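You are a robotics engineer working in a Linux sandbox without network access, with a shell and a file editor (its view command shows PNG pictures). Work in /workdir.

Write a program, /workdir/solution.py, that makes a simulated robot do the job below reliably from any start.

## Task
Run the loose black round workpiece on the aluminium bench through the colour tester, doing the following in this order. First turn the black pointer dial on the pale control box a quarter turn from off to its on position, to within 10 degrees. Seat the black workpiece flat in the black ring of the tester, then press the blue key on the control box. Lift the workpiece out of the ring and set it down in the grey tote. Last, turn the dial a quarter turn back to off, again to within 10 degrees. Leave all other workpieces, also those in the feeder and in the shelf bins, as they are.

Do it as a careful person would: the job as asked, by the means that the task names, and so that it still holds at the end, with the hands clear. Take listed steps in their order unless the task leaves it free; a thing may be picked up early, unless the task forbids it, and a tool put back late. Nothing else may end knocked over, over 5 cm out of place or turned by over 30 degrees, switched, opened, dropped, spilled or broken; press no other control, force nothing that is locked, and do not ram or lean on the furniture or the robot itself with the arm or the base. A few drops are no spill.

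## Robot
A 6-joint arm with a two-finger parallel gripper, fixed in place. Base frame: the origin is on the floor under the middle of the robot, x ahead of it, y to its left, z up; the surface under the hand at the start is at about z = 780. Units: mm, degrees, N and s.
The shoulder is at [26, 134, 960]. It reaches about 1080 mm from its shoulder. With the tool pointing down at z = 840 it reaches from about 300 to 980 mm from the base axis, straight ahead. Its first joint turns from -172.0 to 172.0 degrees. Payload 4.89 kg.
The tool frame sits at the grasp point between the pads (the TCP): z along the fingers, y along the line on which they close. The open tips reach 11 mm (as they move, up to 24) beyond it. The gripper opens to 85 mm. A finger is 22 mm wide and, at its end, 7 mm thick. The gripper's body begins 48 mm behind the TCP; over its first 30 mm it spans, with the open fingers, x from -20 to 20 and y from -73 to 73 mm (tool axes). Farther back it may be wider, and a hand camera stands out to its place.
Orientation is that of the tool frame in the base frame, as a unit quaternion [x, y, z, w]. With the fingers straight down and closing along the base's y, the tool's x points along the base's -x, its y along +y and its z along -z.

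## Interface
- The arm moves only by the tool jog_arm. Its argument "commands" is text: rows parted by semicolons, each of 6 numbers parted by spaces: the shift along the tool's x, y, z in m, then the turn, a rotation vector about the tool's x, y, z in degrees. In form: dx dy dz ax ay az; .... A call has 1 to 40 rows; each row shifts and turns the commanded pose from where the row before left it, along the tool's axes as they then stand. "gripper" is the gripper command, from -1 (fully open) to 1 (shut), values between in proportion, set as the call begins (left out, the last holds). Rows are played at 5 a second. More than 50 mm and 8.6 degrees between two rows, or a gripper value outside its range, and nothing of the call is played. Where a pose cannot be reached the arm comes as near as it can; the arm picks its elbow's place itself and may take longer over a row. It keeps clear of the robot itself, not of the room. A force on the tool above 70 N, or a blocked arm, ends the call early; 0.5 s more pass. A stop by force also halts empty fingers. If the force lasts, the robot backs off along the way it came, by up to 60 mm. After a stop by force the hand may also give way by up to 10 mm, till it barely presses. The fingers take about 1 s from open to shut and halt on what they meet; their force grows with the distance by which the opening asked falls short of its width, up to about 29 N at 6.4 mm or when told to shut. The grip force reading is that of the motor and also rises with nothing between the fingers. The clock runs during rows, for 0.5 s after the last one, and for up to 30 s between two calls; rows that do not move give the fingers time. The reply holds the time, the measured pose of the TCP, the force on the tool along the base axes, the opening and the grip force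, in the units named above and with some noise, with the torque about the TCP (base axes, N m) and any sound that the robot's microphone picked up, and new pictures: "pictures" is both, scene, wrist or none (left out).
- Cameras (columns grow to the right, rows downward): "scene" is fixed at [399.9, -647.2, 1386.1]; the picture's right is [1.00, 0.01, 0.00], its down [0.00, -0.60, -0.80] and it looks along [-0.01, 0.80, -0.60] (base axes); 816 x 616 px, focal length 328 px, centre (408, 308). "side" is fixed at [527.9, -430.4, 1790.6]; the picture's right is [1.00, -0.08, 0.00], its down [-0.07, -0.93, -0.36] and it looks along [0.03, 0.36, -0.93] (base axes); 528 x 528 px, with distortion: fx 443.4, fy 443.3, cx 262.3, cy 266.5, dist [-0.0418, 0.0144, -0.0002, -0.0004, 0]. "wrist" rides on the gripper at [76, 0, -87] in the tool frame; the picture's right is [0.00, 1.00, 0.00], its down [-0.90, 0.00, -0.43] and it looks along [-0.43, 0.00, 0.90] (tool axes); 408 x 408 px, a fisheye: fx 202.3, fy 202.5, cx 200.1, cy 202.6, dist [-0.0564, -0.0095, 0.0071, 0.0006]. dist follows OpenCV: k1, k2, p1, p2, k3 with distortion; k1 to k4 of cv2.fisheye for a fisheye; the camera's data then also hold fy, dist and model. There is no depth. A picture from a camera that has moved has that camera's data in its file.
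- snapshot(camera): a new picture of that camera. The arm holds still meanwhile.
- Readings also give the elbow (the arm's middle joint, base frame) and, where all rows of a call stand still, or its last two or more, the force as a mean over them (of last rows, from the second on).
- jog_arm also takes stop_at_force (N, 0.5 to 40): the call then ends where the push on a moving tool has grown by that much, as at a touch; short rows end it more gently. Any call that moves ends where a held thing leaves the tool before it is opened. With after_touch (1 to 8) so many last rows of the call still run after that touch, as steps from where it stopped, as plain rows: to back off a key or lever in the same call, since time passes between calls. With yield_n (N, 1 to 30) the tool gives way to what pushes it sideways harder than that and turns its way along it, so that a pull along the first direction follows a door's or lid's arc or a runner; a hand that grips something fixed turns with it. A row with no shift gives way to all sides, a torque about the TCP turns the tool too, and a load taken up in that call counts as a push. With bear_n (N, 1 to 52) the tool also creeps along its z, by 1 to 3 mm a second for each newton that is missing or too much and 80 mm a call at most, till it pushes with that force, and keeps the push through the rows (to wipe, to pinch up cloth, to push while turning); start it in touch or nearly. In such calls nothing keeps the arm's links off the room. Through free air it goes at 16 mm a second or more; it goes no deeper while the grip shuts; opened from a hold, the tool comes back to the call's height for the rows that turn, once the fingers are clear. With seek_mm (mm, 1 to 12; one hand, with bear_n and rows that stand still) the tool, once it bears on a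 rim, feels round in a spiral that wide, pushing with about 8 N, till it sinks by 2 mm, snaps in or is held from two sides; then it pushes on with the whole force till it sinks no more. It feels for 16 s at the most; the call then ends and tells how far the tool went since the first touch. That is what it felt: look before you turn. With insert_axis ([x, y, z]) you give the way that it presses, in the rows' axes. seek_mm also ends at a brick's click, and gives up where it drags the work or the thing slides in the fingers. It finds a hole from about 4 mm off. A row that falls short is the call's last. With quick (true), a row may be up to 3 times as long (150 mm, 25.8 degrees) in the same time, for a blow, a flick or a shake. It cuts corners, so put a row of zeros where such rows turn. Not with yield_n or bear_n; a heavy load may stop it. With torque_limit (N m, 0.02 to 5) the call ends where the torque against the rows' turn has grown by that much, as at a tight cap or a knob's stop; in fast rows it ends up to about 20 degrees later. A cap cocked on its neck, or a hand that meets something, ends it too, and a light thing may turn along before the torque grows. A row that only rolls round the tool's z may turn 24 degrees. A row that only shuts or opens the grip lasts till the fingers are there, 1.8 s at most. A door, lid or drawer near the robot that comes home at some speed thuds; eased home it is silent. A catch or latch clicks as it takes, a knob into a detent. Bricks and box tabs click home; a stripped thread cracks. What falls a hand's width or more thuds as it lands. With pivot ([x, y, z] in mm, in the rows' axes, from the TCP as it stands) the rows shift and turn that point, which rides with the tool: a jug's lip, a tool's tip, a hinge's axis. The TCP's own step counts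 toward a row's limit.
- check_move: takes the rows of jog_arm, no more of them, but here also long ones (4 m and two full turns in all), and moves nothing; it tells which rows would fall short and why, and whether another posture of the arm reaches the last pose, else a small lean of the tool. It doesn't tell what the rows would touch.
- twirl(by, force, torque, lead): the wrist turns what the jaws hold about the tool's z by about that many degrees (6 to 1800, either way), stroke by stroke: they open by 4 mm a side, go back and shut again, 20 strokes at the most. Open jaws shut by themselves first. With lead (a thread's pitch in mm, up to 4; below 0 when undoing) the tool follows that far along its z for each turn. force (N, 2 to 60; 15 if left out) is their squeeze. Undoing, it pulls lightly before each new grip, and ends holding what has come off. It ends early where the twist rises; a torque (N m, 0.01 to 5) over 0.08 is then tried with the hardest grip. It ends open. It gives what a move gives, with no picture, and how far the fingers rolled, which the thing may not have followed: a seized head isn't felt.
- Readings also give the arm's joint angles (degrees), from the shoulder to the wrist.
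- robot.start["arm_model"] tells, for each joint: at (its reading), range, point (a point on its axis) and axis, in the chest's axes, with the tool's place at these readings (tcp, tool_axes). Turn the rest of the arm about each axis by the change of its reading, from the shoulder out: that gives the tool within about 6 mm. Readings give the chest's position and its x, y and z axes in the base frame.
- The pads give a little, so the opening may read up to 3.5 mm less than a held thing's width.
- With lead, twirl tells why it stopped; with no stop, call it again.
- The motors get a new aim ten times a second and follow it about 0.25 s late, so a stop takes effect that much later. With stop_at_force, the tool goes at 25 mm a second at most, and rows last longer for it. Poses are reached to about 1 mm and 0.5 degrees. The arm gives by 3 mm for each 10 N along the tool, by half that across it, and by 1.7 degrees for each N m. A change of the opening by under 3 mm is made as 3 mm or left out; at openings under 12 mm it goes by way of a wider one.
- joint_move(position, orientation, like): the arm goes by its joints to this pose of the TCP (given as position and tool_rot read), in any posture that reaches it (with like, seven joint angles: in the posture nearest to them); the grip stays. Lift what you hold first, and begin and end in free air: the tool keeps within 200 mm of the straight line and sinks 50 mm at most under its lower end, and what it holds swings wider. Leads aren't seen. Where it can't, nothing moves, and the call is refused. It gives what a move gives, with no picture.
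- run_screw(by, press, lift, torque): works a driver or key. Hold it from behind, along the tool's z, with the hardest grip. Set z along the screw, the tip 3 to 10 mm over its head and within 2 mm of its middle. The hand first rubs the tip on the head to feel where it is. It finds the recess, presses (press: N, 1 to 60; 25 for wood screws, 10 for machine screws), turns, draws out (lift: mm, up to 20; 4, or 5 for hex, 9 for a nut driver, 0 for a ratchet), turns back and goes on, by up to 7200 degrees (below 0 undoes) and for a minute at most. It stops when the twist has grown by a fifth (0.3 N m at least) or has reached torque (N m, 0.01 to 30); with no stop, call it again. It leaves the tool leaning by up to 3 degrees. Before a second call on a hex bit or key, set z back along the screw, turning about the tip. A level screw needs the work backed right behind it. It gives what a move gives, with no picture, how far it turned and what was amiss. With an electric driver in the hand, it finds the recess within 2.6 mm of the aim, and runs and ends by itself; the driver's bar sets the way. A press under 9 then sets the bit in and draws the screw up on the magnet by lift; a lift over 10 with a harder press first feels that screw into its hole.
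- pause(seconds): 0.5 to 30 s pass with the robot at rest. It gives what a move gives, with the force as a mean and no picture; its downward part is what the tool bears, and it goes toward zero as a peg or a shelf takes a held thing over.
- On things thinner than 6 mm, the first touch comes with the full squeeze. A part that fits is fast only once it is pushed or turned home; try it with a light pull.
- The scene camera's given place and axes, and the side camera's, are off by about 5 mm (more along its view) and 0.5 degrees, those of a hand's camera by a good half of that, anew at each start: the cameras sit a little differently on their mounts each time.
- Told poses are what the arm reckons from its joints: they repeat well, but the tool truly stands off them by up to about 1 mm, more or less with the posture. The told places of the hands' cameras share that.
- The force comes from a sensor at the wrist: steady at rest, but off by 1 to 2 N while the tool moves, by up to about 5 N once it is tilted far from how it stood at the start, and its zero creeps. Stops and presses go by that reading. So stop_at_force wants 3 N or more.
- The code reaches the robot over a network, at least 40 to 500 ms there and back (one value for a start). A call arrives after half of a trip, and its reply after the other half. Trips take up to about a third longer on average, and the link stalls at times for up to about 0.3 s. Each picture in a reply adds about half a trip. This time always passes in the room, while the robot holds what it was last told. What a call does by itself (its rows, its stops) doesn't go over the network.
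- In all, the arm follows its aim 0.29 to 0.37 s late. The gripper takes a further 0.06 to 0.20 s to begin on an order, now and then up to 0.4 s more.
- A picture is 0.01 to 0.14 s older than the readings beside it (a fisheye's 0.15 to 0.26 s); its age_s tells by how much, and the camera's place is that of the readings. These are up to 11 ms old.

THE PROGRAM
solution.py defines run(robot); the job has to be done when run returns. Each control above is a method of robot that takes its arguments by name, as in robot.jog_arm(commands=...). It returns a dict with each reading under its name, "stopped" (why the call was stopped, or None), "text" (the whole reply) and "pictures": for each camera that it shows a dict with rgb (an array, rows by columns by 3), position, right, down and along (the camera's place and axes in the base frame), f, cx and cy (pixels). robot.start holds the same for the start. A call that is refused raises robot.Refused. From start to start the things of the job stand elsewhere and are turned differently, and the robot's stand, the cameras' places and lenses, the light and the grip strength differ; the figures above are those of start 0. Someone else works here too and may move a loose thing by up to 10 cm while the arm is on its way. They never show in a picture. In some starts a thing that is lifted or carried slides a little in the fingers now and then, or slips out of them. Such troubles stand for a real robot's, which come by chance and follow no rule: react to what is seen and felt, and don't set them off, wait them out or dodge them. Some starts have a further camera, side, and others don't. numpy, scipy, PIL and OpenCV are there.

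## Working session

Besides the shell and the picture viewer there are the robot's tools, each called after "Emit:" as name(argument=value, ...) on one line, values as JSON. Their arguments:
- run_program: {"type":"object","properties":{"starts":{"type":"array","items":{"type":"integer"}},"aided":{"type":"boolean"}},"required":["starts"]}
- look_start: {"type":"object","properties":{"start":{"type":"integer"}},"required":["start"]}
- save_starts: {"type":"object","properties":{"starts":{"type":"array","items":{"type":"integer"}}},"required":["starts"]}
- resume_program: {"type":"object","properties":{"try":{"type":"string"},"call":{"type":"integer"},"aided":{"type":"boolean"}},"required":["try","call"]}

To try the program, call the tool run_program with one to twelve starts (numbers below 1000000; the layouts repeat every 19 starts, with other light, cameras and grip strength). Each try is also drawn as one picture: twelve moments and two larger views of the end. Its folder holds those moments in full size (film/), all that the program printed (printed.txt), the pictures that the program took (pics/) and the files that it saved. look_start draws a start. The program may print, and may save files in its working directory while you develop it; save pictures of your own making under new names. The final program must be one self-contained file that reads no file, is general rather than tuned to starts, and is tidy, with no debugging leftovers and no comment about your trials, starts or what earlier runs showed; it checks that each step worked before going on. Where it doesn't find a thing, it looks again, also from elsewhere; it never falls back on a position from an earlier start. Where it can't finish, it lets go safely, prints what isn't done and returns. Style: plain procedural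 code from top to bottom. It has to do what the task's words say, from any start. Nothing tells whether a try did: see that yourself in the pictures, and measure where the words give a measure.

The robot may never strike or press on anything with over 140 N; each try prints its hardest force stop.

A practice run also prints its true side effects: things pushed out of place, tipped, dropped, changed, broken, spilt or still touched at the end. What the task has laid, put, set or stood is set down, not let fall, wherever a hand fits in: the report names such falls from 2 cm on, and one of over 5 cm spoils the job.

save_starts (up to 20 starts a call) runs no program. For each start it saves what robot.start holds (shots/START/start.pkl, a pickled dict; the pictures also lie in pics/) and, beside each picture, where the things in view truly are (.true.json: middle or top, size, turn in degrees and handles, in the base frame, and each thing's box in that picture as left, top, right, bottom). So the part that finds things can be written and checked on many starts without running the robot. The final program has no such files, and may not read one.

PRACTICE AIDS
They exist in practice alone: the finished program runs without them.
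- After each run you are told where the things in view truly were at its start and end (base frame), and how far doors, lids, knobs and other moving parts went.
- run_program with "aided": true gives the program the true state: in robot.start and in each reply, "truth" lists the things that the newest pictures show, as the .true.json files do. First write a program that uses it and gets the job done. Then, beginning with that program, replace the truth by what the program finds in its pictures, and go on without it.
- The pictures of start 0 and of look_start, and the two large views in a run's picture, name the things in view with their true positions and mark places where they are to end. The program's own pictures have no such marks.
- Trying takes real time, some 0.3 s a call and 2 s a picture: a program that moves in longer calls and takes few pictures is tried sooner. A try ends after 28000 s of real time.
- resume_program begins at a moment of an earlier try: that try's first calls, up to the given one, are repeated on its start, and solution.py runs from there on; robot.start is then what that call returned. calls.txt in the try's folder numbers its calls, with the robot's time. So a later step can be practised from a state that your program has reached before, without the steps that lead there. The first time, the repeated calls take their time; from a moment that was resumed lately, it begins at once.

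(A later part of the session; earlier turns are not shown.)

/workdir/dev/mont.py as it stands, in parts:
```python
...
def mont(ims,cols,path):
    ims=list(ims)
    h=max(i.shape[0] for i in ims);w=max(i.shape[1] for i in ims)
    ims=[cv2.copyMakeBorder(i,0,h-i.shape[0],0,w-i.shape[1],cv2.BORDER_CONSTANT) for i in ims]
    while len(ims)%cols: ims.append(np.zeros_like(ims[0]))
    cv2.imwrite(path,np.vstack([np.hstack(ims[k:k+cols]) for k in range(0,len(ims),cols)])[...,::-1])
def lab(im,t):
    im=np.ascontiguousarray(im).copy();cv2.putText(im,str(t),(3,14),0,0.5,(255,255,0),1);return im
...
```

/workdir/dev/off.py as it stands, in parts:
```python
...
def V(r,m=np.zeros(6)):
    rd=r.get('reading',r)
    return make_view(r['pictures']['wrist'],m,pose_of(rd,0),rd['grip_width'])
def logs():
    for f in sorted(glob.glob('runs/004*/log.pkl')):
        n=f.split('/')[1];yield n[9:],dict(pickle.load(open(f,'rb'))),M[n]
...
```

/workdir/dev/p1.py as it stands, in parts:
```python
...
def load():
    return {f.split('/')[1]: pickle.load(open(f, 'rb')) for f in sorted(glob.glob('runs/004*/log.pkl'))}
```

```bash
cd /workdir && ls && cat src/a_head.py
```

```text
dev
pics
runs
shots
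solution.py
src
start0
summ.py
v
"""Run the loose black workpiece through the colour tester and into the tote.

Everything is found with the hand camera. Lengths are in mm, angles in degrees.
A pose is [x, y, z, yaw, lean about the tool's x, lean about the tool's y];
with all three angles at zero the fingers point down and close along the base's y.
"""
import itertools

import cv2
import numpy as np
from scipy import ndimage
from scipy.optimize import least_squares
from scipy.spatial.transform import Rotation

# Sizes of the things, and their heights over the floor.
BENCH = 780.0
PIECE_RADIUS, PIECE_HEIGHT = 20.0, 22.0
PANEL_TOP, KEY_TOP, KEY_RADIUS = BENCH + 55, BENCH + 58, 12.0
DIAL_BASE_TOP, DIAL_TOP, DIAL_RADIUS, DIAL_BAR = BENCH + 61, BENCH + 75, 16.5, 10.0
KEY_TO_GREEN, KEY_TO_DIAL = 41.0, 98.0
NEST_FLOOR, RING_TOP, RING_INNER, RING_OUTER = BENCH + 10, BENCH + 16, 22.0, 30.0
SENSOR_TOP, RING_TO_LAMP = BENCH + 48, 61.0
TOTE_FLOOR, TOTE_RIM, RIM_WIDTH = BENCH + 4, BENCH + 120, 12.0
TOTE_HALF = np.array([150.0, 100.0])

# The robot: first axis, shoulder height, sideways and forward offset of the wrist, its height over the TCP.
ARM_AXIS = np.array([60.0, 0.0])
SHOULDER, WRIST_SIDE, WRIST_AHEAD, WRIST_UP = 960.0, 133.0, 100.0, 242.0
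ARM_STRETCH, NEAREST_REACH, WRIST_TURN = 795.0, 255.0, 160.0
FULL_OPENING = 85.0

# Ways of working.
TRAVEL = TOTE_RIM + 65      # TCP height at which the hand and its load pass over everything
LOW_CARRY = BENCH + 38      # height of the workpiece's foot while it is carried over open bench
TIP_LIFT = 7.5              # fingertips over the workpiece's foot, so that they stay above the ring
PIECE_OPENING, DIAL_OPENING = 56.0, 26.0


# ---------------------------------------------------------------- geometry

def heading(angle):
    return np.stack([np.cos(np.radians(angle)), np.sin(np.radians(angle))], -1)


def angle_of(vector):
    return float(np.degrees(np.arctan2(vector[1], vector[0])))


def wrap(angle, period=360.0):
    return (angle + period / 2) % period - period / 2


def distance(a, b):
    return float(np.linalg.norm(np.subtract(a[:2], b[:2])))


def frame(angle):
    """Rows: the unit vectors along and across a heading."""
    return heading(np.array([angle, angle + 90.0]))


def pose_at(xy, z, yaw, lean=(0.0, 0.0)):
    return np.array([xy[0], xy[1], z, yaw, lean[0], lean[1]], float)


def tool_axes(pose):
    yaw = Rotation.from_euler("z", pose[3], degrees=True).as_matrix()
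    lean = Rotation.from_euler("XY", pose[4:], degrees=True).as_matrix()
    return yaw @ np.diag([-1.0, 1.0, -1.0]) @ lean


def pose_of(reading, near_yaw):
    axes = np.diag([-1.0, 1.0, -1.0]) @ Rotation.from_quat(reading["tool_rot"]).as_matrix()
    turn, lean_x, lean_y = Rotation.from_matrix(axes).as_euler("ZXY", degrees=True)
    return np.r_[reading["position"], near_yaw + wrap(-turn - near_yaw), lean_x, lean_y]


def bearing(xy):
    """The first joint's angle with the tool over xy; the wrist is mid-range at this yaw."""
    arm = np.asarray(xy[:2]) - ARM_AXIS
    return angle_of(arm) - np.degrees(np.arcsin(min(1.0, WRIST_SIDE / np.linalg.norm(arm))))


def easy_yaw(xy, yaw, period=360.0):
    """Among equivalent yaws, the one that leaves the wrist most room."""
    return bearing(xy) + wrap(yaw - bearing(xy), period)


def farthest_reach(z):
    level = np.sqrt(max(ARM_STRETCH ** 2 - (z + WRIST_UP - SHOULDER) ** 2, 0.0))
    return float(np.hypot(level + WRIST_AHEAD, WRIST_SIDE))


def within_reach(pose):
    """The pose, drawn towards or away from the robot as far as the arm needs."""
    arm = pose[:2] - ARM_AXIS
    length = np.linalg.norm(arm)
    return np.r_[ARM_AXIS + arm / length * np.clip(length, NEAREST_REACH, farthest_reach(pose[2])), pose[2:]]


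def tip_length(opening):
    """How far the fingertips reach beyond the TCP; they swing on links."""
    return float(np.sqrt(57.0 ** 2 - (opening / 2 - 6) ** 2) - 33.0)


def hand_boxes(opening):
    """The hand as boxes (x, y and z ranges) in the tool frame: fingers first, then body and camera."""
    gap, tip = opening / 2, tip_length(opening)
    boxes = []
    for side in (-1, 1):
        boxes.append([(-11, 11), (side * gap, side * (gap + 9)), (tip - 38, tip)])
        boxes.append([(-18, 18), (side * gap, side * min(gap + 32, 73)), (-50, tip - 36)])
    boxes.append([(-20, 20), (-73, 73), (-90, -46)])
    boxes.append([(-38, 38), (-38, 38), (-160, -95)])
    boxes.append([(-57, -30), (-22, 22), (-122, -82)])
    boxes.append([(38, 98), (-16, 16), (-125, -84)])
    return boxes


def box_points(box, spacing=10.0):
    lines = [np.linspace(a, b, int(abs(b - a) // spacing) + 2) for a, b in box]
    return np.array(list(itertools.product(*lines)))
```

```bash
cd /workdir && cat src/b_see.py
```

```text
# ---------------------------------------------------------------- pictures

def mounted(picture, mount):
    """The fisheye camera of a picture, moved by the mount's shift (mm) and turn (degrees)."""
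    axes = Rotation.from_matrix(np.stack([picture["right"], picture["down"], picture["along"]], 1)).as_matrix()
    return {"position": picture["position"] + axes @ mount[:3],
            "axes": axes @ Rotation.from_rotvec(mount[3:], degrees=True).as_matrix(),
            "focal": np.array([picture["f"], picture.get("fy", picture["f"])]),
            "centre": np.array([picture["cx"], picture["cy"]]),
            "bend": np.r_[np.asarray(picture["dist"])[::-1], 1.0]}


def project(camera, points):
    local = (np.asarray(points, float) - camera["position"]) @ camera["axes"]
    side = np.maximum(np.hypot(local[..., 0], local[..., 1]), 1e-9)
    angle = np.minimum(np.arctan2(side, local[..., 2]), 1.5)
    radius = angle * np.polyval(camera["bend"], angle ** 2)
    return camera["centre"] + camera["focal"] * local[..., :2] * (radius / side)[..., None]


def make_view(picture, mount, pose, opening):
    """A camera with its picture as layers, and a mask of what the hand and the lens leave visible."""
    view = mounted(picture, mount)
    rgb = picture["rgb"].astype(np.float32)
    red, green, blue = np.moveaxis(np.log(rgb + 12), 2, 0)
    clear = np.zeros(rgb.shape[:2], np.uint8)
    cv2.circle(clear, tuple(int(c) for c in view["centre"]), int(view["focal"][0]), 1, -1)
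    for box in hand_boxes(opening)[:5]:
        outline = project(view, pose[:3] + box_points(box) @ tool_axes(pose).T)
        cv2.fillConvexPoly(clear, cv2.convexHull(outline.astype(np.int32)), 0)
    view.update(picture=picture, grey=rgb.mean(2), light=np.log(rgb.mean(2) + 8), no_red=rgb[..., 0].copy(),
                blue=blue - np.maximum(red, green), green=green - np.maximum(red, blue), cool=blue - red,
                colour=np.ptp([red, green, blue], axis=0),
                clear=cv2.erode(clear, np.ones((7, 7), np.uint8)).astype(np.float32))
    return view


def sample(view, layer, xy, z):
    """A layer of the picture at the points xy (rows by columns by 2) of the level plane z."""
    pixels = project(view, np.dstack([xy, np.full(xy.shape[:2], z)])).astype(np.float32)
    return cv2.remap(view[layer], pixels[..., 0], pixels[..., 1],
                     cv2.INTER_LINEAR if layer == "clear" else cv2.INTER_CUBIC)


def grid(centre, half, step):
    line = np.arange(-half, half + step / 2, step)
    return np.dstack(np.meshgrid(centre[0] + line, centre[1] + line, indexing="ij"))


def search_grid(view, z):
    """A grid over what the camera sees of the plane z, about as fine as its pixels."""
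    height = view["position"][2] - z
    step = max(1.5, height / 220)
    return grid(view["position"], max(1.2 * height, 250.0), step), step


def around(image, radius, count=16):
    """For each cell the values on a circle around it, sorted."""
    shifted = [cv2.warpAffine(image, np.array([[1, 0, dx], [0, 1, dy]]), image.shape[::-1],
                              borderMode=cv2.BORDER_REPLICATE)
               for dx, dy in radius * heading(np.arange(count) * 360 / count)]
    return np.sort(shifted, axis=0)


def in_sight(view, xy, z, margin):
    """Which cells of a grid are visible together with a margin (in cells) around them."""
    return ndimage.distance_transform_edt(sample(view, "clear", xy, z) > 0.5) > margin


def peaks(score, least, spacing, count):
    cells = np.argwhere((score > least) & (score == ndimage.maximum_filter(score, int(spacing) | 1)))
    return sorted(map(tuple, cells), key=lambda cell: -score[cell])[:count]


def edge_offsets(view, layer, xy, z, normals, window, sign=1):
    """Along each normal, where the steepest edge of that sign lies (0: of either), and how steep it is."""
    pixel = np.linalg.norm(np.r_[xy.mean(0), z] - view["position"]) / view["focal"][0]
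    steps = np.arange(-window - 3 * pixel, window + 3 * pixel, pixel / 8)
    profiles = sample(view, layer, xy[:, None] + normals[:, None] * steps[:, None], z)
    slope = ndimage.gaussian_filter1d(profiles, 5.0, axis=1, order=1) * 8
    slope = slope * sign if sign else np.abs(slope)
    slope[:, np.abs(steps) > window] = -np.inf
    return steps[slope.argmax(1)], slope.max(1), pixel


def robust_solve(matrix, values, scale):
    weights = np.ones(len(values))
    for _ in range(10):
        solution = np.linalg.lstsq(matrix * weights[:, None], values * weights, rcond=None)[0]
        misfit = values - matrix @ solution
        weights = 1 / np.sqrt(1 + (misfit / scale) ** 2)
    return solution, misfit


def outline(view, centre, radius, foot, top, hole=False):
    """The outline of an upright cylinder (or hole), cast from the camera on its mid-height plane."""
    eye, normals = view["position"], heading(np.arange(0, 360, 5.0))
    scales = ((foot + top) / 2 - eye[2]) / (np.array([foot, top]) - eye[2])
    middles = eye[:2] + (centre - eye[:2]) * scales[:, None]
    extent = normals @ middles.T + radius * scales
    end = extent.argmin(1) if hole else extent.argmax(1)
    return middles[end] + normals * (radius * scales[end])[:, None], normals


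def fit_round(view, centre, radius, foot, top, layer="grey", hole=False):
    """Fit a dark round thing near centre: its middle, its excess radius, the share of its outline that fits."""
    centre, excess, z = np.array(centre[:2], float), 0.0, (foot + top) / 2
    for window in (7.0, 3.5, 2.5):
        points, normals = outline(view, centre, radius + excess, foot, top, hole)
        seen = sample(view, "clear", points[None], z)[0] > 0.5
        if seen.sum() < 24:
            return centre, excess, 0.0
        offsets, slopes, pixel = edge_offsets(view, layer, points[seen], z, normals[seen], window, -1 if hole else 1)
        change, misfit = robust_solve(np.c_[normals[seen], np.ones(seen.sum())], offsets, 0.4 * pixel)
        centre, excess = centre + change[:2], excess + change[2]
    return centre, excess, float(np.mean((np.abs(misfit) < 0.8 * pixel) & (slopes > 1.0)))


# ---------------------------------------------------------------- finding the things

def find_panel(view):
    """The blue key and the heading from it over the green key to the dial, or None."""
    xy, step = search_grid(view, KEY_TOP)
    seen = in_sight(view, xy, KEY_TOP, 10 / step)
    spots = []
    for layer, sign, radius in (("blue", 1, 20), ("green", 1, 20), ("light", -0.4, 30)):
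        image = cv2.GaussianBlur(sign * sample(view, layer, xy, KEY_TOP), (0, 0), 3.5 / step)
        spots.append((image - around(image, radius / step)[11]) * seen)
    best, found, angles = 0.12, None, np.arange(0, 360, 2.0)
    for cell in peaks(spots[0], best, 30 / step, 8):
        green, dark = [ndimage.map_coordinates(spot, (cell + heading(angles) * length / step).T, order=1)
                       for spot, length in ((spots[1], KEY_TO_GREEN), (spots[2], KEY_TO_DIAL))]
        way = np.argmax(np.minimum(green, dark) + green)
        score = min(spots[0][cell], green[way], dark[way])
        if score > best:
            best, found = score, (xy[cell], angles[way])
    return found


def pointer_angle(view, dial):
    """The heading of the white line on the dial's bar, or None."""
    angles = np.arange(0, 360, 1.0)
    line = dial + heading(angles)[:, None] * np.arange(12.0, 19.5)[:, None]
    middle, left, right = [sample(view, "light", line + side * heading(angles + 90)[:, None], DIAL_TOP).mean(1)
                           for side in (0.0, 3.2, -3.2)]
    ridge = middle - np.maximum(left, right)
    return float(angles[ridge.argmax()]) if ridge.max() > 0.2 else None


def find_ring(view):
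    """The middle of a black ring of the tester's size with a bright inside, or None."""
    z = (NEST_FLOOR + RING_TOP) / 2
    xy, step = search_grid(view, z)
    light = cv2.GaussianBlur(sample(view, "light", xy, z), (0, 0), 1.2 / step)
    bright = np.minimum(around(light, 11 / step)[1], around(light, 37 / step)[4])
    score = (bright - around(light, 26 / step)[13]) * in_sight(view, xy, z, 30 / step)
    for cell in peaks(score, 0.3, 40 / step, 3):
        centre, excess, share = fit_round(view, xy[cell], RING_OUTER, NEST_FLOOR, RING_TOP)
        if share > 0.75 and abs(excess) < 3:
            return centre
    return None


def sensor_heading(view, ring):
    """The heading from the ring to the blue sensor housing."""
    patch = grid((85.0, 0.0), 34.0, 2.0)
    angles = np.arange(0, 360, 1.0)
    places = [ring + patch @ frame(angle) for angle in angles]
    blueness = [np.mean(np.minimum(sample(view, "cool", xy, SENSOR_TOP), 0.5) * sample(view, "clear", xy, SENSOR_TOP))
                for xy in places]
    return float(angles[np.argmax(ndimage.gaussian_filter1d(blueness, 4, mode="wrap"))])


def lamp_brightness(view, ring, sensor):
    """How much brighter the tester's middle lamp is than the housing around it (log ratio)."""
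    xy = grid(ring + RING_TO_LAMP * heading(sensor), 10.0, 0.5)
    light = cv2.GaussianBlur(sample(view, "light", xy, SENSOR_TOP), (0, 0), 3)
    return float(light[8:-8, 8:-8].max() - np.percentile(light, 25))


def rim_points(tote, inset):
    """Points on the tote's rim, inset from its outer edge, with their outward normals and side numbers."""
    points, normals, sides = [], [], []
    for side, normal in enumerate(heading(np.arange(4) * 90.0)):
        along = np.linspace(-1, 1, 16) * (TOTE_HALF[1 - side % 2] - 25)
        points += list(normal * (TOTE_HALF[side % 2] - inset) + along[:, None] * normal[::-1] * [-1, 1])
        normals += [normal] * 16
        sides += [side] * 16
    return tote[:2] + np.array(points) @ frame(tote[2]), np.array(normals) @ frame(tote[2]), np.array(sides)


def fit_tote(view, tote):
    """Fit both edges of the rim near tote (x, y, heading); also tell how well three of its sides are borne out."""
    for window in (9.0, 5.0, 4.0):
        rows, values, marks = [], [], []
        for inset, sign in ((RIM_WIDTH, 1), (0.0, 0)):
            points, normals, sides = rim_points(tote, inset)
            offsets, slopes, pixel = edge_offsets(view, "light", points, TOTE_RIM, normals, window, sign)
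            good = (sample(view, "clear", points[None], TOTE_RIM)[0] > 0.5) & (slopes > 0.015)
            lever = (points - tote[:2])[:, ::-1] * [-1, 1]
            rows.append(np.c_[normals, np.radians((lever * normals).sum(1))][good])
            values.append(offsets[good])
            marks.append(sides[good])
        rows, values, marks = np.vstack(rows), np.concatenate(values), np.concatenate(marks)
        if len(values) < 30:
            return tote, 0.0
        change, misfit = robust_solve(rows, values, 1.5)
        tote = tote + change
    shares = np.bincount(marks[np.abs(misfit) < 2.5], minlength=4) / 32
    return tote, float(np.sort(shares)[1:].mean())


def find_tote(view):
    """The tote's middle and the heading of its long side, or None."""
    step, candidates = 3.0, []
    xy = grid(view["position"], 1.2 * (view["position"][2] - TOTE_RIM) + 200, step)
    light = cv2.GaussianBlur(sample(view, "light", xy, TOTE_RIM), (0, 0), 0.8)
    slope = np.dstack(np.gradient(light)) * in_sight(view, xy, TOTE_RIM, 2)[..., None]
    size = int(np.linalg.norm(TOTE_HALF) / step) + 2
    for angle in np.arange(0, 180, 3.0):
        score = 0
        for inset in (RIM_WIDTH, 0.0):
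            points, normals, sides = rim_points(np.array([0.0, 0.0, angle]), inset)
            for side in range(4):
                normal = normals[sides == side][0]
                across, along = slope @ normal, slope @ (normal[::-1] * [-1, 1])
                edge = np.clip((across if inset else np.abs(across)) - np.abs(along), -0.02, 0.05)
                edge = np.pad(edge.astype(np.float32), size)
                for i, j in np.round(points[sides == side][::2] / step).astype(int) + size:
                    score = score + edge[i:i + len(xy), j:j + len(xy)]
        cell = np.unravel_index(score.argmax(), score.shape)
        candidates.append((score[cell], np.r_[xy[cell], angle]))
    candidates.sort(key=lambda candidate: -candidate[0])
    tote, share = max((fit_tote(view, tote) for _, tote in candidates[:4]), key=lambda fit: fit[1])
    return tote if share > 0.6 else None


def find_pieces(view, foot=BENCH):
    """Places of black things of about the workpiece's size, the clearest first."""
    z = foot + PIECE_HEIGHT / 2
    xy, step = search_grid(view, z)
    light = cv2.GaussianBlur(sample(view, "light", xy, z), (0, 0), 1.5 / step)
    colour = cv2.GaussianBlur(sample(view, "colour", xy, z), (0, 0), 5 / step)
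    score = around(light, 31 / step)[4] - np.maximum(around(light, 13 / step)[13], around(light, 5 / step)[13])
    score = cv2.GaussianBlur(score, (0, 0), 2 / step) * in_sight(view, xy, z, 18 / step) * (colour < 0.35)
    return [(xy[cell], float(score[cell])) for cell in peaks(score, 0.12, 40 / step, 8)]
```

```bash
cd /workdir && cat dev/off.py dev/mont.py dev/base.py dev/e3.py; cat dev/p1.py | head -80
```

```text
import pickle,glob,sys,time,os,json
exec(open('/workdir/src/a_head.py').read()+open('/workdir/src/b_see.py').read())
np.set_printoptions(precision=1,suppress=True,linewidth=200)
M=pickle.load(open('dev/mounts.pkl','rb'))
def truth(r, name): return [t for t in r['truth'] if t['name'] == name]
def V(r,m=np.zeros(6)):
    rd=r.get('reading',r)
    return make_view(r['pictures']['wrist'],m,pose_of(rd,0),rd['grip_width'])
def logs():
    for f in sorted(glob.glob('runs/004*/log.pkl')):
        n=f.split('/')[1];yield n[9:],dict(pickle.load(open(f,'rb'))),M[n]
def starts(ids):
    for i in ids:
        s=pickle.load(open(f'shots/{i}/start.pkl','rb'));s['truth']=json.load(open(f'shots/{i}/pics/000_wrist.true.json'))['things'];yield i,s
import pickle,sys,cv2,numpy as np
def mont(ims,cols,path):
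    ims=list(ims)
    h=max(i.shape[0] for i in ims);w=max(i.shape[1] for i in ims)
    ims=[cv2.copyMakeBorder(i,0,h-i.shape[0],0,w-i.shape[1],cv2.BORDER_CONSTANT) for i in ims]
    while len(ims)%cols: ims.append(np.zeros_like(ims[0]))
    cv2.imwrite(path,np.vstack([np.hstack(ims[k:k+cols]) for k in range(0,len(ims),cols)])[...,::-1])
def lab(im,t):
    im=np.ascontiguousarray(im).copy();cv2.putText(im,str(t),(3,14),0,0.5,(255,255,0),1);return im
if __name__=='__main__':
    L=pickle.load(open(sys.argv[1],'rb'))
    ims=[lab(r['pictures']['wrist']['rgb'],t) for t,r in L if 'wrist' in r['pictures']]
    mont(ims,4,'v/m.png')
import pickle
import numpy as np, cv2
from scipy.spatial.transform import Rotation

def down(yaw):
    return Rotation.from_euler('z', yaw, degrees=True).as_matrix() @ np.diag([-1., 1., -1.])

def pose(r):
    return np.array(r['position'], float), Rotation.from_quat(r['tool_rot']).as_matrix()

def rows_to(p0, R0, p1, R1, step=45., turn=8.):
    rv = Rotation.from_matrix(R0.T @ R1).as_rotvec()
    n = int(max(1, np.ceil(np.linalg.norm(p1 - p0) / step), np.ceil(np.degrees(np.linalg.norm(rv)) / turn)))
    rows = []
    for i in range(n):
        Ri = R0 @ Rotation.from_rotvec(rv * i / n).as_matrix()
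        rows.append(np.r_[Ri.T @ (p1 - p0) / n / 1000, np.degrees(rv) / n])
    return rows

def text(rows):
    return '; '.join(' '.join('%.6f' % v for v in r) for r in rows)

def G(w): return float(np.clip(1 - 2 * w / 85., -1, 1))

class Dev:
    def __init__(s, robot):
        s.robot = robot; s.r = robot.start; s.log = []; s.truth = {}
        s.note(s.r); s.c = pose(s.r)
    def note(s, r):
        for t in r.get('truth', []) or []:
            s.truth.setdefault(t['name'], t)
    def go(s, p, yaw, step=45., R=None, tail=1, turn=8., **kw):
        p0, R0 = s.c
        R1 = down(yaw) if R is None else R
        rows = rows_to(p0, R0, np.array(p, float), R1, step, turn) + [np.zeros(6)] * tail
        s.r = s.robot.jog_arm(commands=text(rows), **kw)
        s.c = (np.array(p, float), R1)
        if s.r['stopped']: s.c = pose(s.r)
        s.show(np.round(p, 1), yaw)
        return s.r
    def still(s, n=3, **kw):
        s.r = s.robot.jog_arm(commands=text([np.zeros(6)] * n), **kw); s.show('still', kw); return s.r
    def show(s, *a):
        r = s.r
        print(*a, '->', r['position'], np.round(Rotation.from_matrix(pose(r)[1] @ down(0).T).as_euler('zyx', degrees=True), 2), 'F', r['ft_force'], 'M', r['moment'], 'w', r['grip_width'], r['grip_force'], 't', r['clock'], r['stopped'], r.get("heard",""))
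    def snap(s, tag, cam='wrist'):
        r = s.robot.snapshot(camera=cam)
        r['reading'] = {k: v for k, v in s.r.items() if k != 'pictures'}
        s.log.append((tag, r)); s.note(r)
        return r
    def save(s):
        pickle.dump(s.log, open('log.pkl', 'wb'))
def pull_in(p, limit=795.):
    p = np.array(p, float)
    flat = np.sqrt(max(limit ** 2 - (p[2] + 242 - 960) ** 2, 0))
    rmax = np.hypot(flat + 100, 133)
    v = p[:2] - [60, 0]; r = np.linalg.norm(v)
    if r > rmax: p[:2] = [60, 0] + v * rmax / r
    return p

def black(r, d):
    c = [t for t in r.get('truth', []) if t['name'] == 'round workpiece']
    return c[0] if c else None

def run(robot):
    d = Dev(robot)
    try:
        job(d, robot)
    finally:
        d.save()

def job(d, robot):
    T = d.truth
    dial = np.array(T['main switch']['centre']); ring = np.array(T['tester nest']['top']); key = np.array(T['TEST key']['centre'])
    wp = np.array(T['round workpiece']['centre']); tote = np.array(T['crate']['top'])
    X = lambda p, z: np.array([p[0], p[1], z])
    d.go([520, -250, 1150], 0); d.snap('s1')
    d.go([520, 100, 1150], 0); d.snap('s2')
    d.go([720, -200, 1060], 0); d.snap('s3')
    mid = (dial + key) / 2
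    d.go(pull_in(X(mid + [0, 30, 0], 940)), 80); d.snap('cal+')
    d.go(pull_in(X(mid, 940)), 0); d.snap('cal0')
    d.go(pull_in(X(mid + [0, -20, 0], 940)), -90); d.snap('cal-')
    d.go(pull_in(X(dial, 900)), 0); d.snap('dial')
    d.go(X(dial, 890), 0, gripper=G(26))
    d.go(X(dial, 868), 0, step=5, stop_at_force=8)
    d.still(1, gripper=1.); d.still()
    d.go(X(dial, 868), -90, turn=6, torque_limit=0.6)
    d.still(1, gripper=G(26))
    d.go(X(dial, 900), -90); d.still(1, gripper=-1.); d.snap('on')
    d.go(X(dial, 950), -90)
    d.go(X(ring, 950), -90); d.snap('ring950')
    d.go(X(ring, 865), -90); d.snap('ring')
    d.go(X(ring, 1000), -90)
    d.go(X(wp, 1000), -90)
    for k in range(3):
        r = d.snap('wp1000'); b = black(r, d); wp = np.array(b['centre'])
        d.go(X(wp, 930), -90); r = d.snap('wp930'); b = black(r, d); wp = np.array(b['centre'])
        d.go(X(wp, 860), -90, gripper=G(60)); r = d.snap('wp860'); b = black(r, d)
        if np.linalg.norm(wp - b['centre']) > 2: print('MOVED'); d.go(X(wp, 1000), -90); continue
        d.go(X(wp, 809), -90, step=8, stop_at_force=8); r = d.snap('wplow'); b = black(r, d)
        if np.linalg.norm(wp - b['centre']) > 2: print('MOVED LATE'); d.go(X(wp, 1000), -90); continue
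        break
    def inhand(tag):
        r = d.snap(tag); b = black(r, d); p, R = pose(d.r)
        print('INHAND', tag, np.round(R.T @ (b['centre'] - p), 1), b['tilt'], b['centre'], d.r['grip_width'], d.r['stopped'])
        if d.r['grip_width'] < 30 or d.r['stopped']:
            d.still(5); d.snap('lost'); d.snap('lost', 'scene'); d.go(X(pose(d.r)[0], 1000), -90, gripper=-1.); d.snap('lost2')
            return False
        return True
    d.still(1, gripper=1.); d.still()
    if not inhand('grip'): return
    d.go(X(wp, 860), -90, step=20)
    if not inhand('lift'): return
    if not (tote[1] > -200): pass
    d.go(X(ring + [0, 70, 0], 860), -90, step=30)
    if not inhand('carried'): return
    d.go(X(ring, 840), -90, step=30)
    if not inhand('overring'): return
    d.go(X(ring, 805), -90, step=2, stop_at_force=6); d.snap('seated')
    d.still(1, gripper=G(58)); d.snap('open')
    d.go(X(ring, 865), -90); d.snap('inring')
    d.go(X(ring, 930), -90)
    d.go(pull_in(X(key + [-60, 0, 0], 930)), -90, gripper=1.)
    v = np.r_[key[:2] - [60, 0], 0]; v /= np.linalg.norm(v)
    lean = 8 if np.linalg.norm(key[:2] - [60, 0]) > 870 else 0
    R = Rotation.from_rotvec(np.cross(v, [0, 0, 1]) * np.radians(lean)).as_matrix() @ down(-90)
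    top = X(key, 838)
    d.go(top - R[:, 2] * 54, 0, R=R); d.snap('overkey')
    d.go(top - R[:, 2] * 32, 0, R=R); d.snap('overkey2')
    d.go(top - R[:, 2] * 14, 0, R=R, step=2, stop_at_force=7); d.snap('pressed')
    d.go(top - R[:, 2] * 70, 0, R=R)
    d.go(pull_in(X(key + [-60, 0, 0], 930)), -90)
    d.go(X(ring, 930), -90, gripper=G(58))
    d.go(X(ring, 865), -90); d.snap('lamp')
    d.go(X(ring, 819), -90, step=5, stop_at_force=8)
    d.still(1, gripper=1.); d.still()
    if not inhand('regrip'): return
    d.go(X(ring, 860), -90, step=15)
    if not inhand('lift2'): return
    d.go(X(ring, 960), -90, step=30)
    if not inhand('lift3'): return
    ty = (T['crate']['yaw'] + 180) % 180 - 180
    if ty < -150: ty += 180
    d.go(X(tote, 960), ty, step=35)
    if not inhand('overtote'): return
    t = [t for t in d.log[-1][1]['truth'] if t['name'] == 'crate'][0]
    if np.linalg.norm(tote - t['top']) > 3: print('TOTE MOVED', tote, t); tote = np.array(t['top']); d.go(X(tote, 960), ty)
    d.go(X(tote, 840), ty, step=20)
    if not inhand('intote'): return
    d.go(X(tote, 800), ty, step=3, stop_at_force=6)
    d.still(1, gripper=G(55))
    d.go(X(tote, 880), ty); d.snap('set')
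    d.go(X(tote, 1000), ty); d.snap('set2')
    d.go(pull_in(X(dial, 960)), -90, gripper=-1.)
    d.go(X(dial, 900), -90); d.snap('on2')
    d.go(X(dial, 890), -90, gripper=G(26))
    d.go(X(dial, 868), -90, step=5, stop_at_force=8)
    d.still(1, gripper=1.); d.still()
    d.go(X(dial, 868), 0, turn=6, torque_limit=0.6)
    d.still(1, gripper=G(26))
    d.go(X(dial, 900), 0); d.still(1, gripper=-1.); d.snap('off')
    d.go(pull_in(X(dial, 1000)), 0)
import numpy as np, cv2, pickle, glob
from scipy import ndimage
from scipy.optimize import least_squares
from scipy.spatial.transform import Rotation

def project(cam, points):
    d = (np.asarray(points, float) - cam['position']) @ cam['axes']
    side = np.maximum(np.hypot(d[..., 0], d[..., 1]), 1e-9)
    t = np.arctan2(side, d[..., 2])
    bent = t * np.polyval(np.r_[cam['dist'][::-1], 1.0], t * t)
    return cam['centre'] + cam['focal'] * d[..., :2] * (bent / side)[..., None]

def mk(r, mount=np.zeros(6)):
    p = r['pictures']['wrist']
    U,_,V = np.linalg.svd(np.stack([p['right'], p['down'], p['along']], 1)); axes=U@V
    return dict(position=p['position'] + axes @ mount[:3], axes=axes @ Rotation.from_rotvec(np.radians(mount[3:])).as_matrix(),
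                dist=np.asarray(p['dist']), centre=np.array([p['cx'], p['cy']]), focal=np.array([p['f'], p['fy']]), rgb=p['rgb'].astype(np.float32))

def sample(cam, img, points):
    uv = project(cam, points).astype(np.float32)
    return cv2.remap(img, uv[..., 0], uv[..., 1], cv2.INTER_CUBIC)

def fit_round(cam, img, xy, circles, hole=False, reach=(5., 2.5, 1.5), ret=False):
    """circles: (r,z). img: bright outside (or inside for hole)"""
    xy = np.array(xy[:2], float); o = cam['position']
    rad, zs = np.array(circles, float).T; z0 = zs.mean()
    s = (z0 - o[2]) / (zs - o[2])
    a = np.radians(np.arange(0, 360, 5)); n = np.stack([np.cos(a), np.sin(a)], 1)
    px = np.linalg.norm(np.r_[xy, z0] - o) / cam['focal'][0]
    grow = 0.
    for w in reach:
        cs = o[:2] + (xy - o[:2]) * s[:, None]
        h = n @ cs.T + rad * s
        k = h.argmin(1) if hole else h.argmax(1)
        base = cs[k] + n * (rad[k] * s[k])[:, None]
        t = np.arange(-w - 3*px, w + 3*px, 0.1) + grow
        P = base[:, None] + n[:, None] * t[None, :, None]
        prof = sample(cam, img, np.dstack([P, np.full(P.shape[:2], z0)]))
        g = ndimage.gaussian_filter1d(prof, 0.6 * px / 0.1, axis=1, order=1) * (-1 if hole else 1)
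        g[:, np.abs(t - grow) > w] = -1e9
        off = t[g.argmax(1)]; st = g.max(1)
        A = np.c_[n * s[k][:, None], np.ones(len(n))]
        wt = np.ones(len(n))
        for _ in range(8):
            x = np.linalg.lstsq(A * wt[:, None], off * wt, rcond=None)[0]
            res = off - A @ x
            wt = 1 / np.sqrt(1 + (res / (0.4 * px)) ** 2)
        xy += x[:2]; grow = x[2]
    if ret: return xy, grow, res, a, k
    return xy, grow, np.mean(np.abs(res) < 0.6 * px)

def truth(r, name):
    return [t for t in r['truth'] if t['name'] == name][0]
def load():
    return {f.split('/')[1]: pickle.load(open(f, 'rb')) for f in sorted(glob.glob('runs/004*/log.pkl'))}
```

View /workdir/start0/pics/000_scene.png

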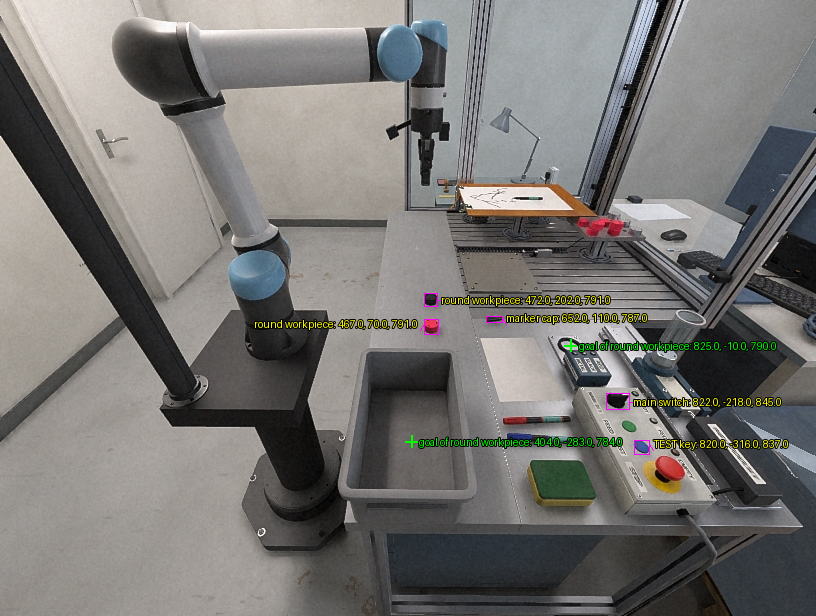

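```bash
cd /workdir && python3 -c "
import pickle,sys
sys.path.insert(0,'dev')
from mont import *
L=dict(pickle.load(open('runs/004_start4/log.pkl','rb')))
mont([lab(L[t]['pictures']['wrist']['rgb'],t) for t in ['s1','s2','s3','cal0','dial','on','ring950','ring','wp1000','wp860','wplow','carried']],4,'v/m.png')
"; cat summ.py; ls runs; ls runs/004_start4
```

```text
import pickle,json,glob,sys
for i in map(int,sys.argv[1:]):
    s=pickle.load(open(f'shots/{i}/start.pkl','rb'))
    th={}
    L=[]
    for f in sorted(glob.glob(f'shots/{i}/pics/*.true.json')):
        for t in json.load(open(f))['things']:
            k=(t['name'],tuple(t.get('centre',t.get('top'))))
            if k not in th: th[k]=t
    print('==',i,s['position'],s['tool_rot'],s['chest position'],list(s['pictures']),'scene',s['pictures']['scene']['position'],s['pictures']['scene']['along'],s['pictures']['scene']['f'], s['pictures']['scene'].get('dist'))
    for k,t in th.items(): print('   ',k,t.get('size',''),t.get('yaw',''),t.get('now',''),t.get('shut_open',''),t.get('axis',''))
002_start0
003_start0
004_start1
004_start10
004_start11
004_start14
004_start15
004_start16
004_start2
004_start4
004_start5
004_start6
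004_start7
004_start8
calls.txt
film
film.png
log.pkl
pics
printed.txt
solution.py
```

View /workdir/v/m.png

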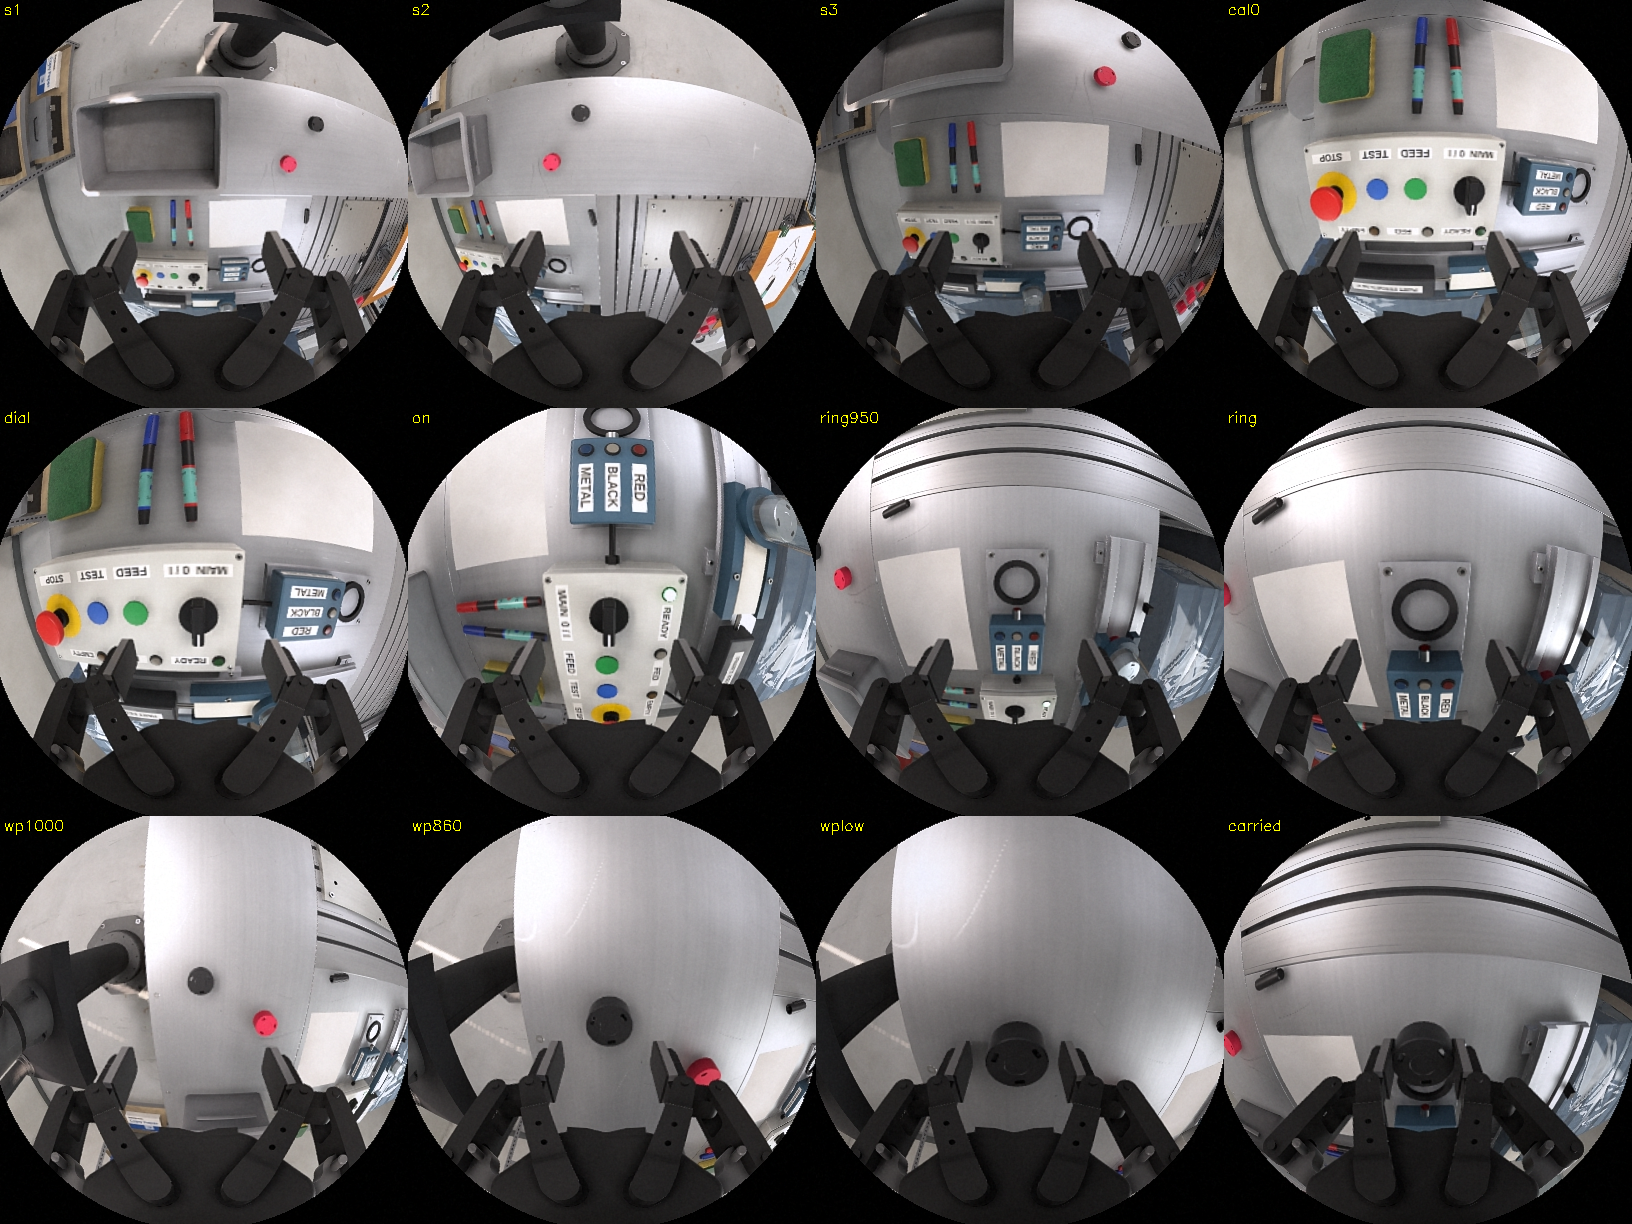

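```bash
cd /workdir && cat > dev/t1.py <<'E'
exec(open('dev/off.py').read())
sys.path.insert(0,'dev');from mont import *
ims=[]
for n,L,m in logs():
    if n not in('4','5'): continue
    for t in ['s1','s3','wplow','carried']:
        if t not in L: continue
        v=V(L[t],m); im=L[t]['pictures']['wrist']['rgb'].copy()
        im=(255*(im/255.)**0.6).astype(np.uint8)
        cs,_=cv2.findContours(v['clear'].astype(np.uint8),cv2.RETR_LIST,cv2.CHAIN_APPROX_NONE)
        cv2.drawContours(im,cs,-1,(0,255,0),1); ims.append(lab(im,n+t))
mont(ims,4,'v/m.png')
E
python3 dev/t1.py; python3 - <<'E'
import pickle,json
for i in range(19):
    s=pickle.load(open(f'/workdir/shots/{i}/start.pkl','rb'))
    th={}
    import glob
    for f in sorted(glob.glob(f'/workdir/shots/{i}/pics/*.true.json')):
        for t in json.load(open(f))['things']:
            th.setdefault(t['name'],[]); 
            p=tuple(t.get('centre',t.get('top')))[:2]+((t['yaw'],) if t['name']=='crate' else ())
            if p not in th[t['name']]: th[t['name']].append(p)
    print(i,s['position'],s['tool_rot'],th.get('main switch'),th.get('round workpiece'),th.get('crate'),th.get('marker cap'))
E
```

```text
0 [443.2, 236.8, 1152.6] [0.0, 1.0, 0.0, 0.001] [(822.0, -218.0)] [(472.0, 202.0), (467.0, 70.0)] [(404.0, -283.0, 90.0)] [(652.0, 110.0)]
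1 [402.2, -389.8, 1185.4] [0.0, 1.0, 0.0, 0.0] [(822.0, -268.0)] [(535.0, 184.0)] [(459.0, -258.0, -99.0)] None
2 [418.5, -372.9, 1182.8] [0.0, 1.0, 0.0, 0.0] [(822.0, -268.0)] [(562.0, -36.0)] [(380.0, -352.0, -92.0)] [(625.0, -319.0)]
3 [316.3, -327.8, 1186.8] [0.0, 1.0, 0.0, 0.0] [(822.0, -218.0)] [(402.0, 22.0)] [(445.0, -271.0, -100.0)] None
4 [537.6, 158.0, 1210.6] [0.0, 1.0, 0.0, 0.0] [(872.0, -268.0)] [(438.0, 40.0)] [(490.0, -353.0, -90.0)] None
5 [544.9, -152.2, 1154.5] [0.0, 1.0, 0.0, 0.0] [(872.0, -318.0)] [(619.0, 36.0), (550.0, -63.0)] [(502.0, -408.0, -88.0)] [(675.0, -331.0), (702.0, 10.0), (675.0, -369.0)]
6 [389.8, -251.8, 1167.0] [0.0, 1.0, 0.0, 0.0] [(872.0, -318.0)] [(380.0, 106.0)] [(490.0, -176.0, -90.0)] None
7 [523.9, -114.0, 1177.2] [0.0, 1.0, -0.001, 0.0] [(772.0, -268.0)] [(512.0, 297.0)] [(342.0, -129.0, 80.0)] [(575.0, -281.0), (602.0, 60.0), (575.0, -319.0)]
8 [509.2, 211.8, 1147.9] [0.0, 1.0, 0.0, 0.0] [(822.0, -268.0)] [(385.0, 81.0), (500.0, 150.0)] [(430.0, -252.0, 117.0)] [(652.0, 60.0)]
9 [475.8, -296.5, 1196.5] [0.0, 1.0, 0.0, 0.0] [(822.0, -268.0)] [(427.0, 156.0)] [(441.0, -279.0, 107.0)] [(625.0, -281.0), (625.0, -319.0)]
10 [492.5, -278.7, 1174.6] [0.0, 1.0, 0.0, 0.0] [(772.0, -318.0)] [(447.0, -121.0)] [(377.0, -365.0, 71.0)] [(575.0, -331.0), (575.0, -369.0)]
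11 [244.9, -480.5, 1133.7] [0.0, 1.0, 0.0, 0.0] [(772.0, -268.0)] [(399.0, -49.0)] [(379.0, -306.0, 116.0)] None
12 [584.3, 5.5, 1127.5] [0.0, 1.0, 0.0, 0.0] [(822.0, -268.0)] [(409.0, 83.0), (500.0, 133.0)] [(425.0, -273.0, 103.0)] [(652.0, 60.0), (625.0, -281.0)]
13 [526.3, 226.0, 1137.0] [0.0, 1.0, 0.0, 0.001] [(822.0, -318.0)] [(345.0, 57.0), (500.0, 143.0)] [(440.0, -177.0, -90.0)] [(652.0, 10.0)]
14 [560.9, 7.1, 1205.7] [0.001, 1.0, 0.001, 0.0] [(772.0, -268.0)] [(274.0, 151.0)] [(352.0, -195.0, -73.0)] [(602.0, 60.0)]
15 [560.1, 30.7, 1144.0] [-0.002, 1.0, 0.003, 0.001] [(772.0, -268.0)] [(344.0, 179.0), (450.0, 184.0)] [(367.0, -312.0, -6.0)] [(602.0, 60.0)]
16 [569.9, -15.6, 1131.6] [0.0, 1.0, 0.0, 0.0] [(772.0, -218.0)] [(391.0, 67.0), (485.0, 70.0)] [(425.0, -250.0, -90.0)] [(602.0, 110.0), (575.0, -231.0), (575.0, -269.0)]
17 [497.2, -258.2, 1184.0] [0.0, 1.0, 0.0, 0.001] [(772.0, -268.0)] [(523.0, -47.0)] [(415.0, -331.0, -82.0)] [(575.0, -281.0), (575.0, -319.0)]
18 [479.5, -290.0, 1187.5] [0.0, 1.0, 0.0, 0.0] [(772.0, -268.0)] [(363.0, 232.0)] [(352.0, -309.0, -92.0)] [(575.0, -281.0), (575.0, -319.0)]
```

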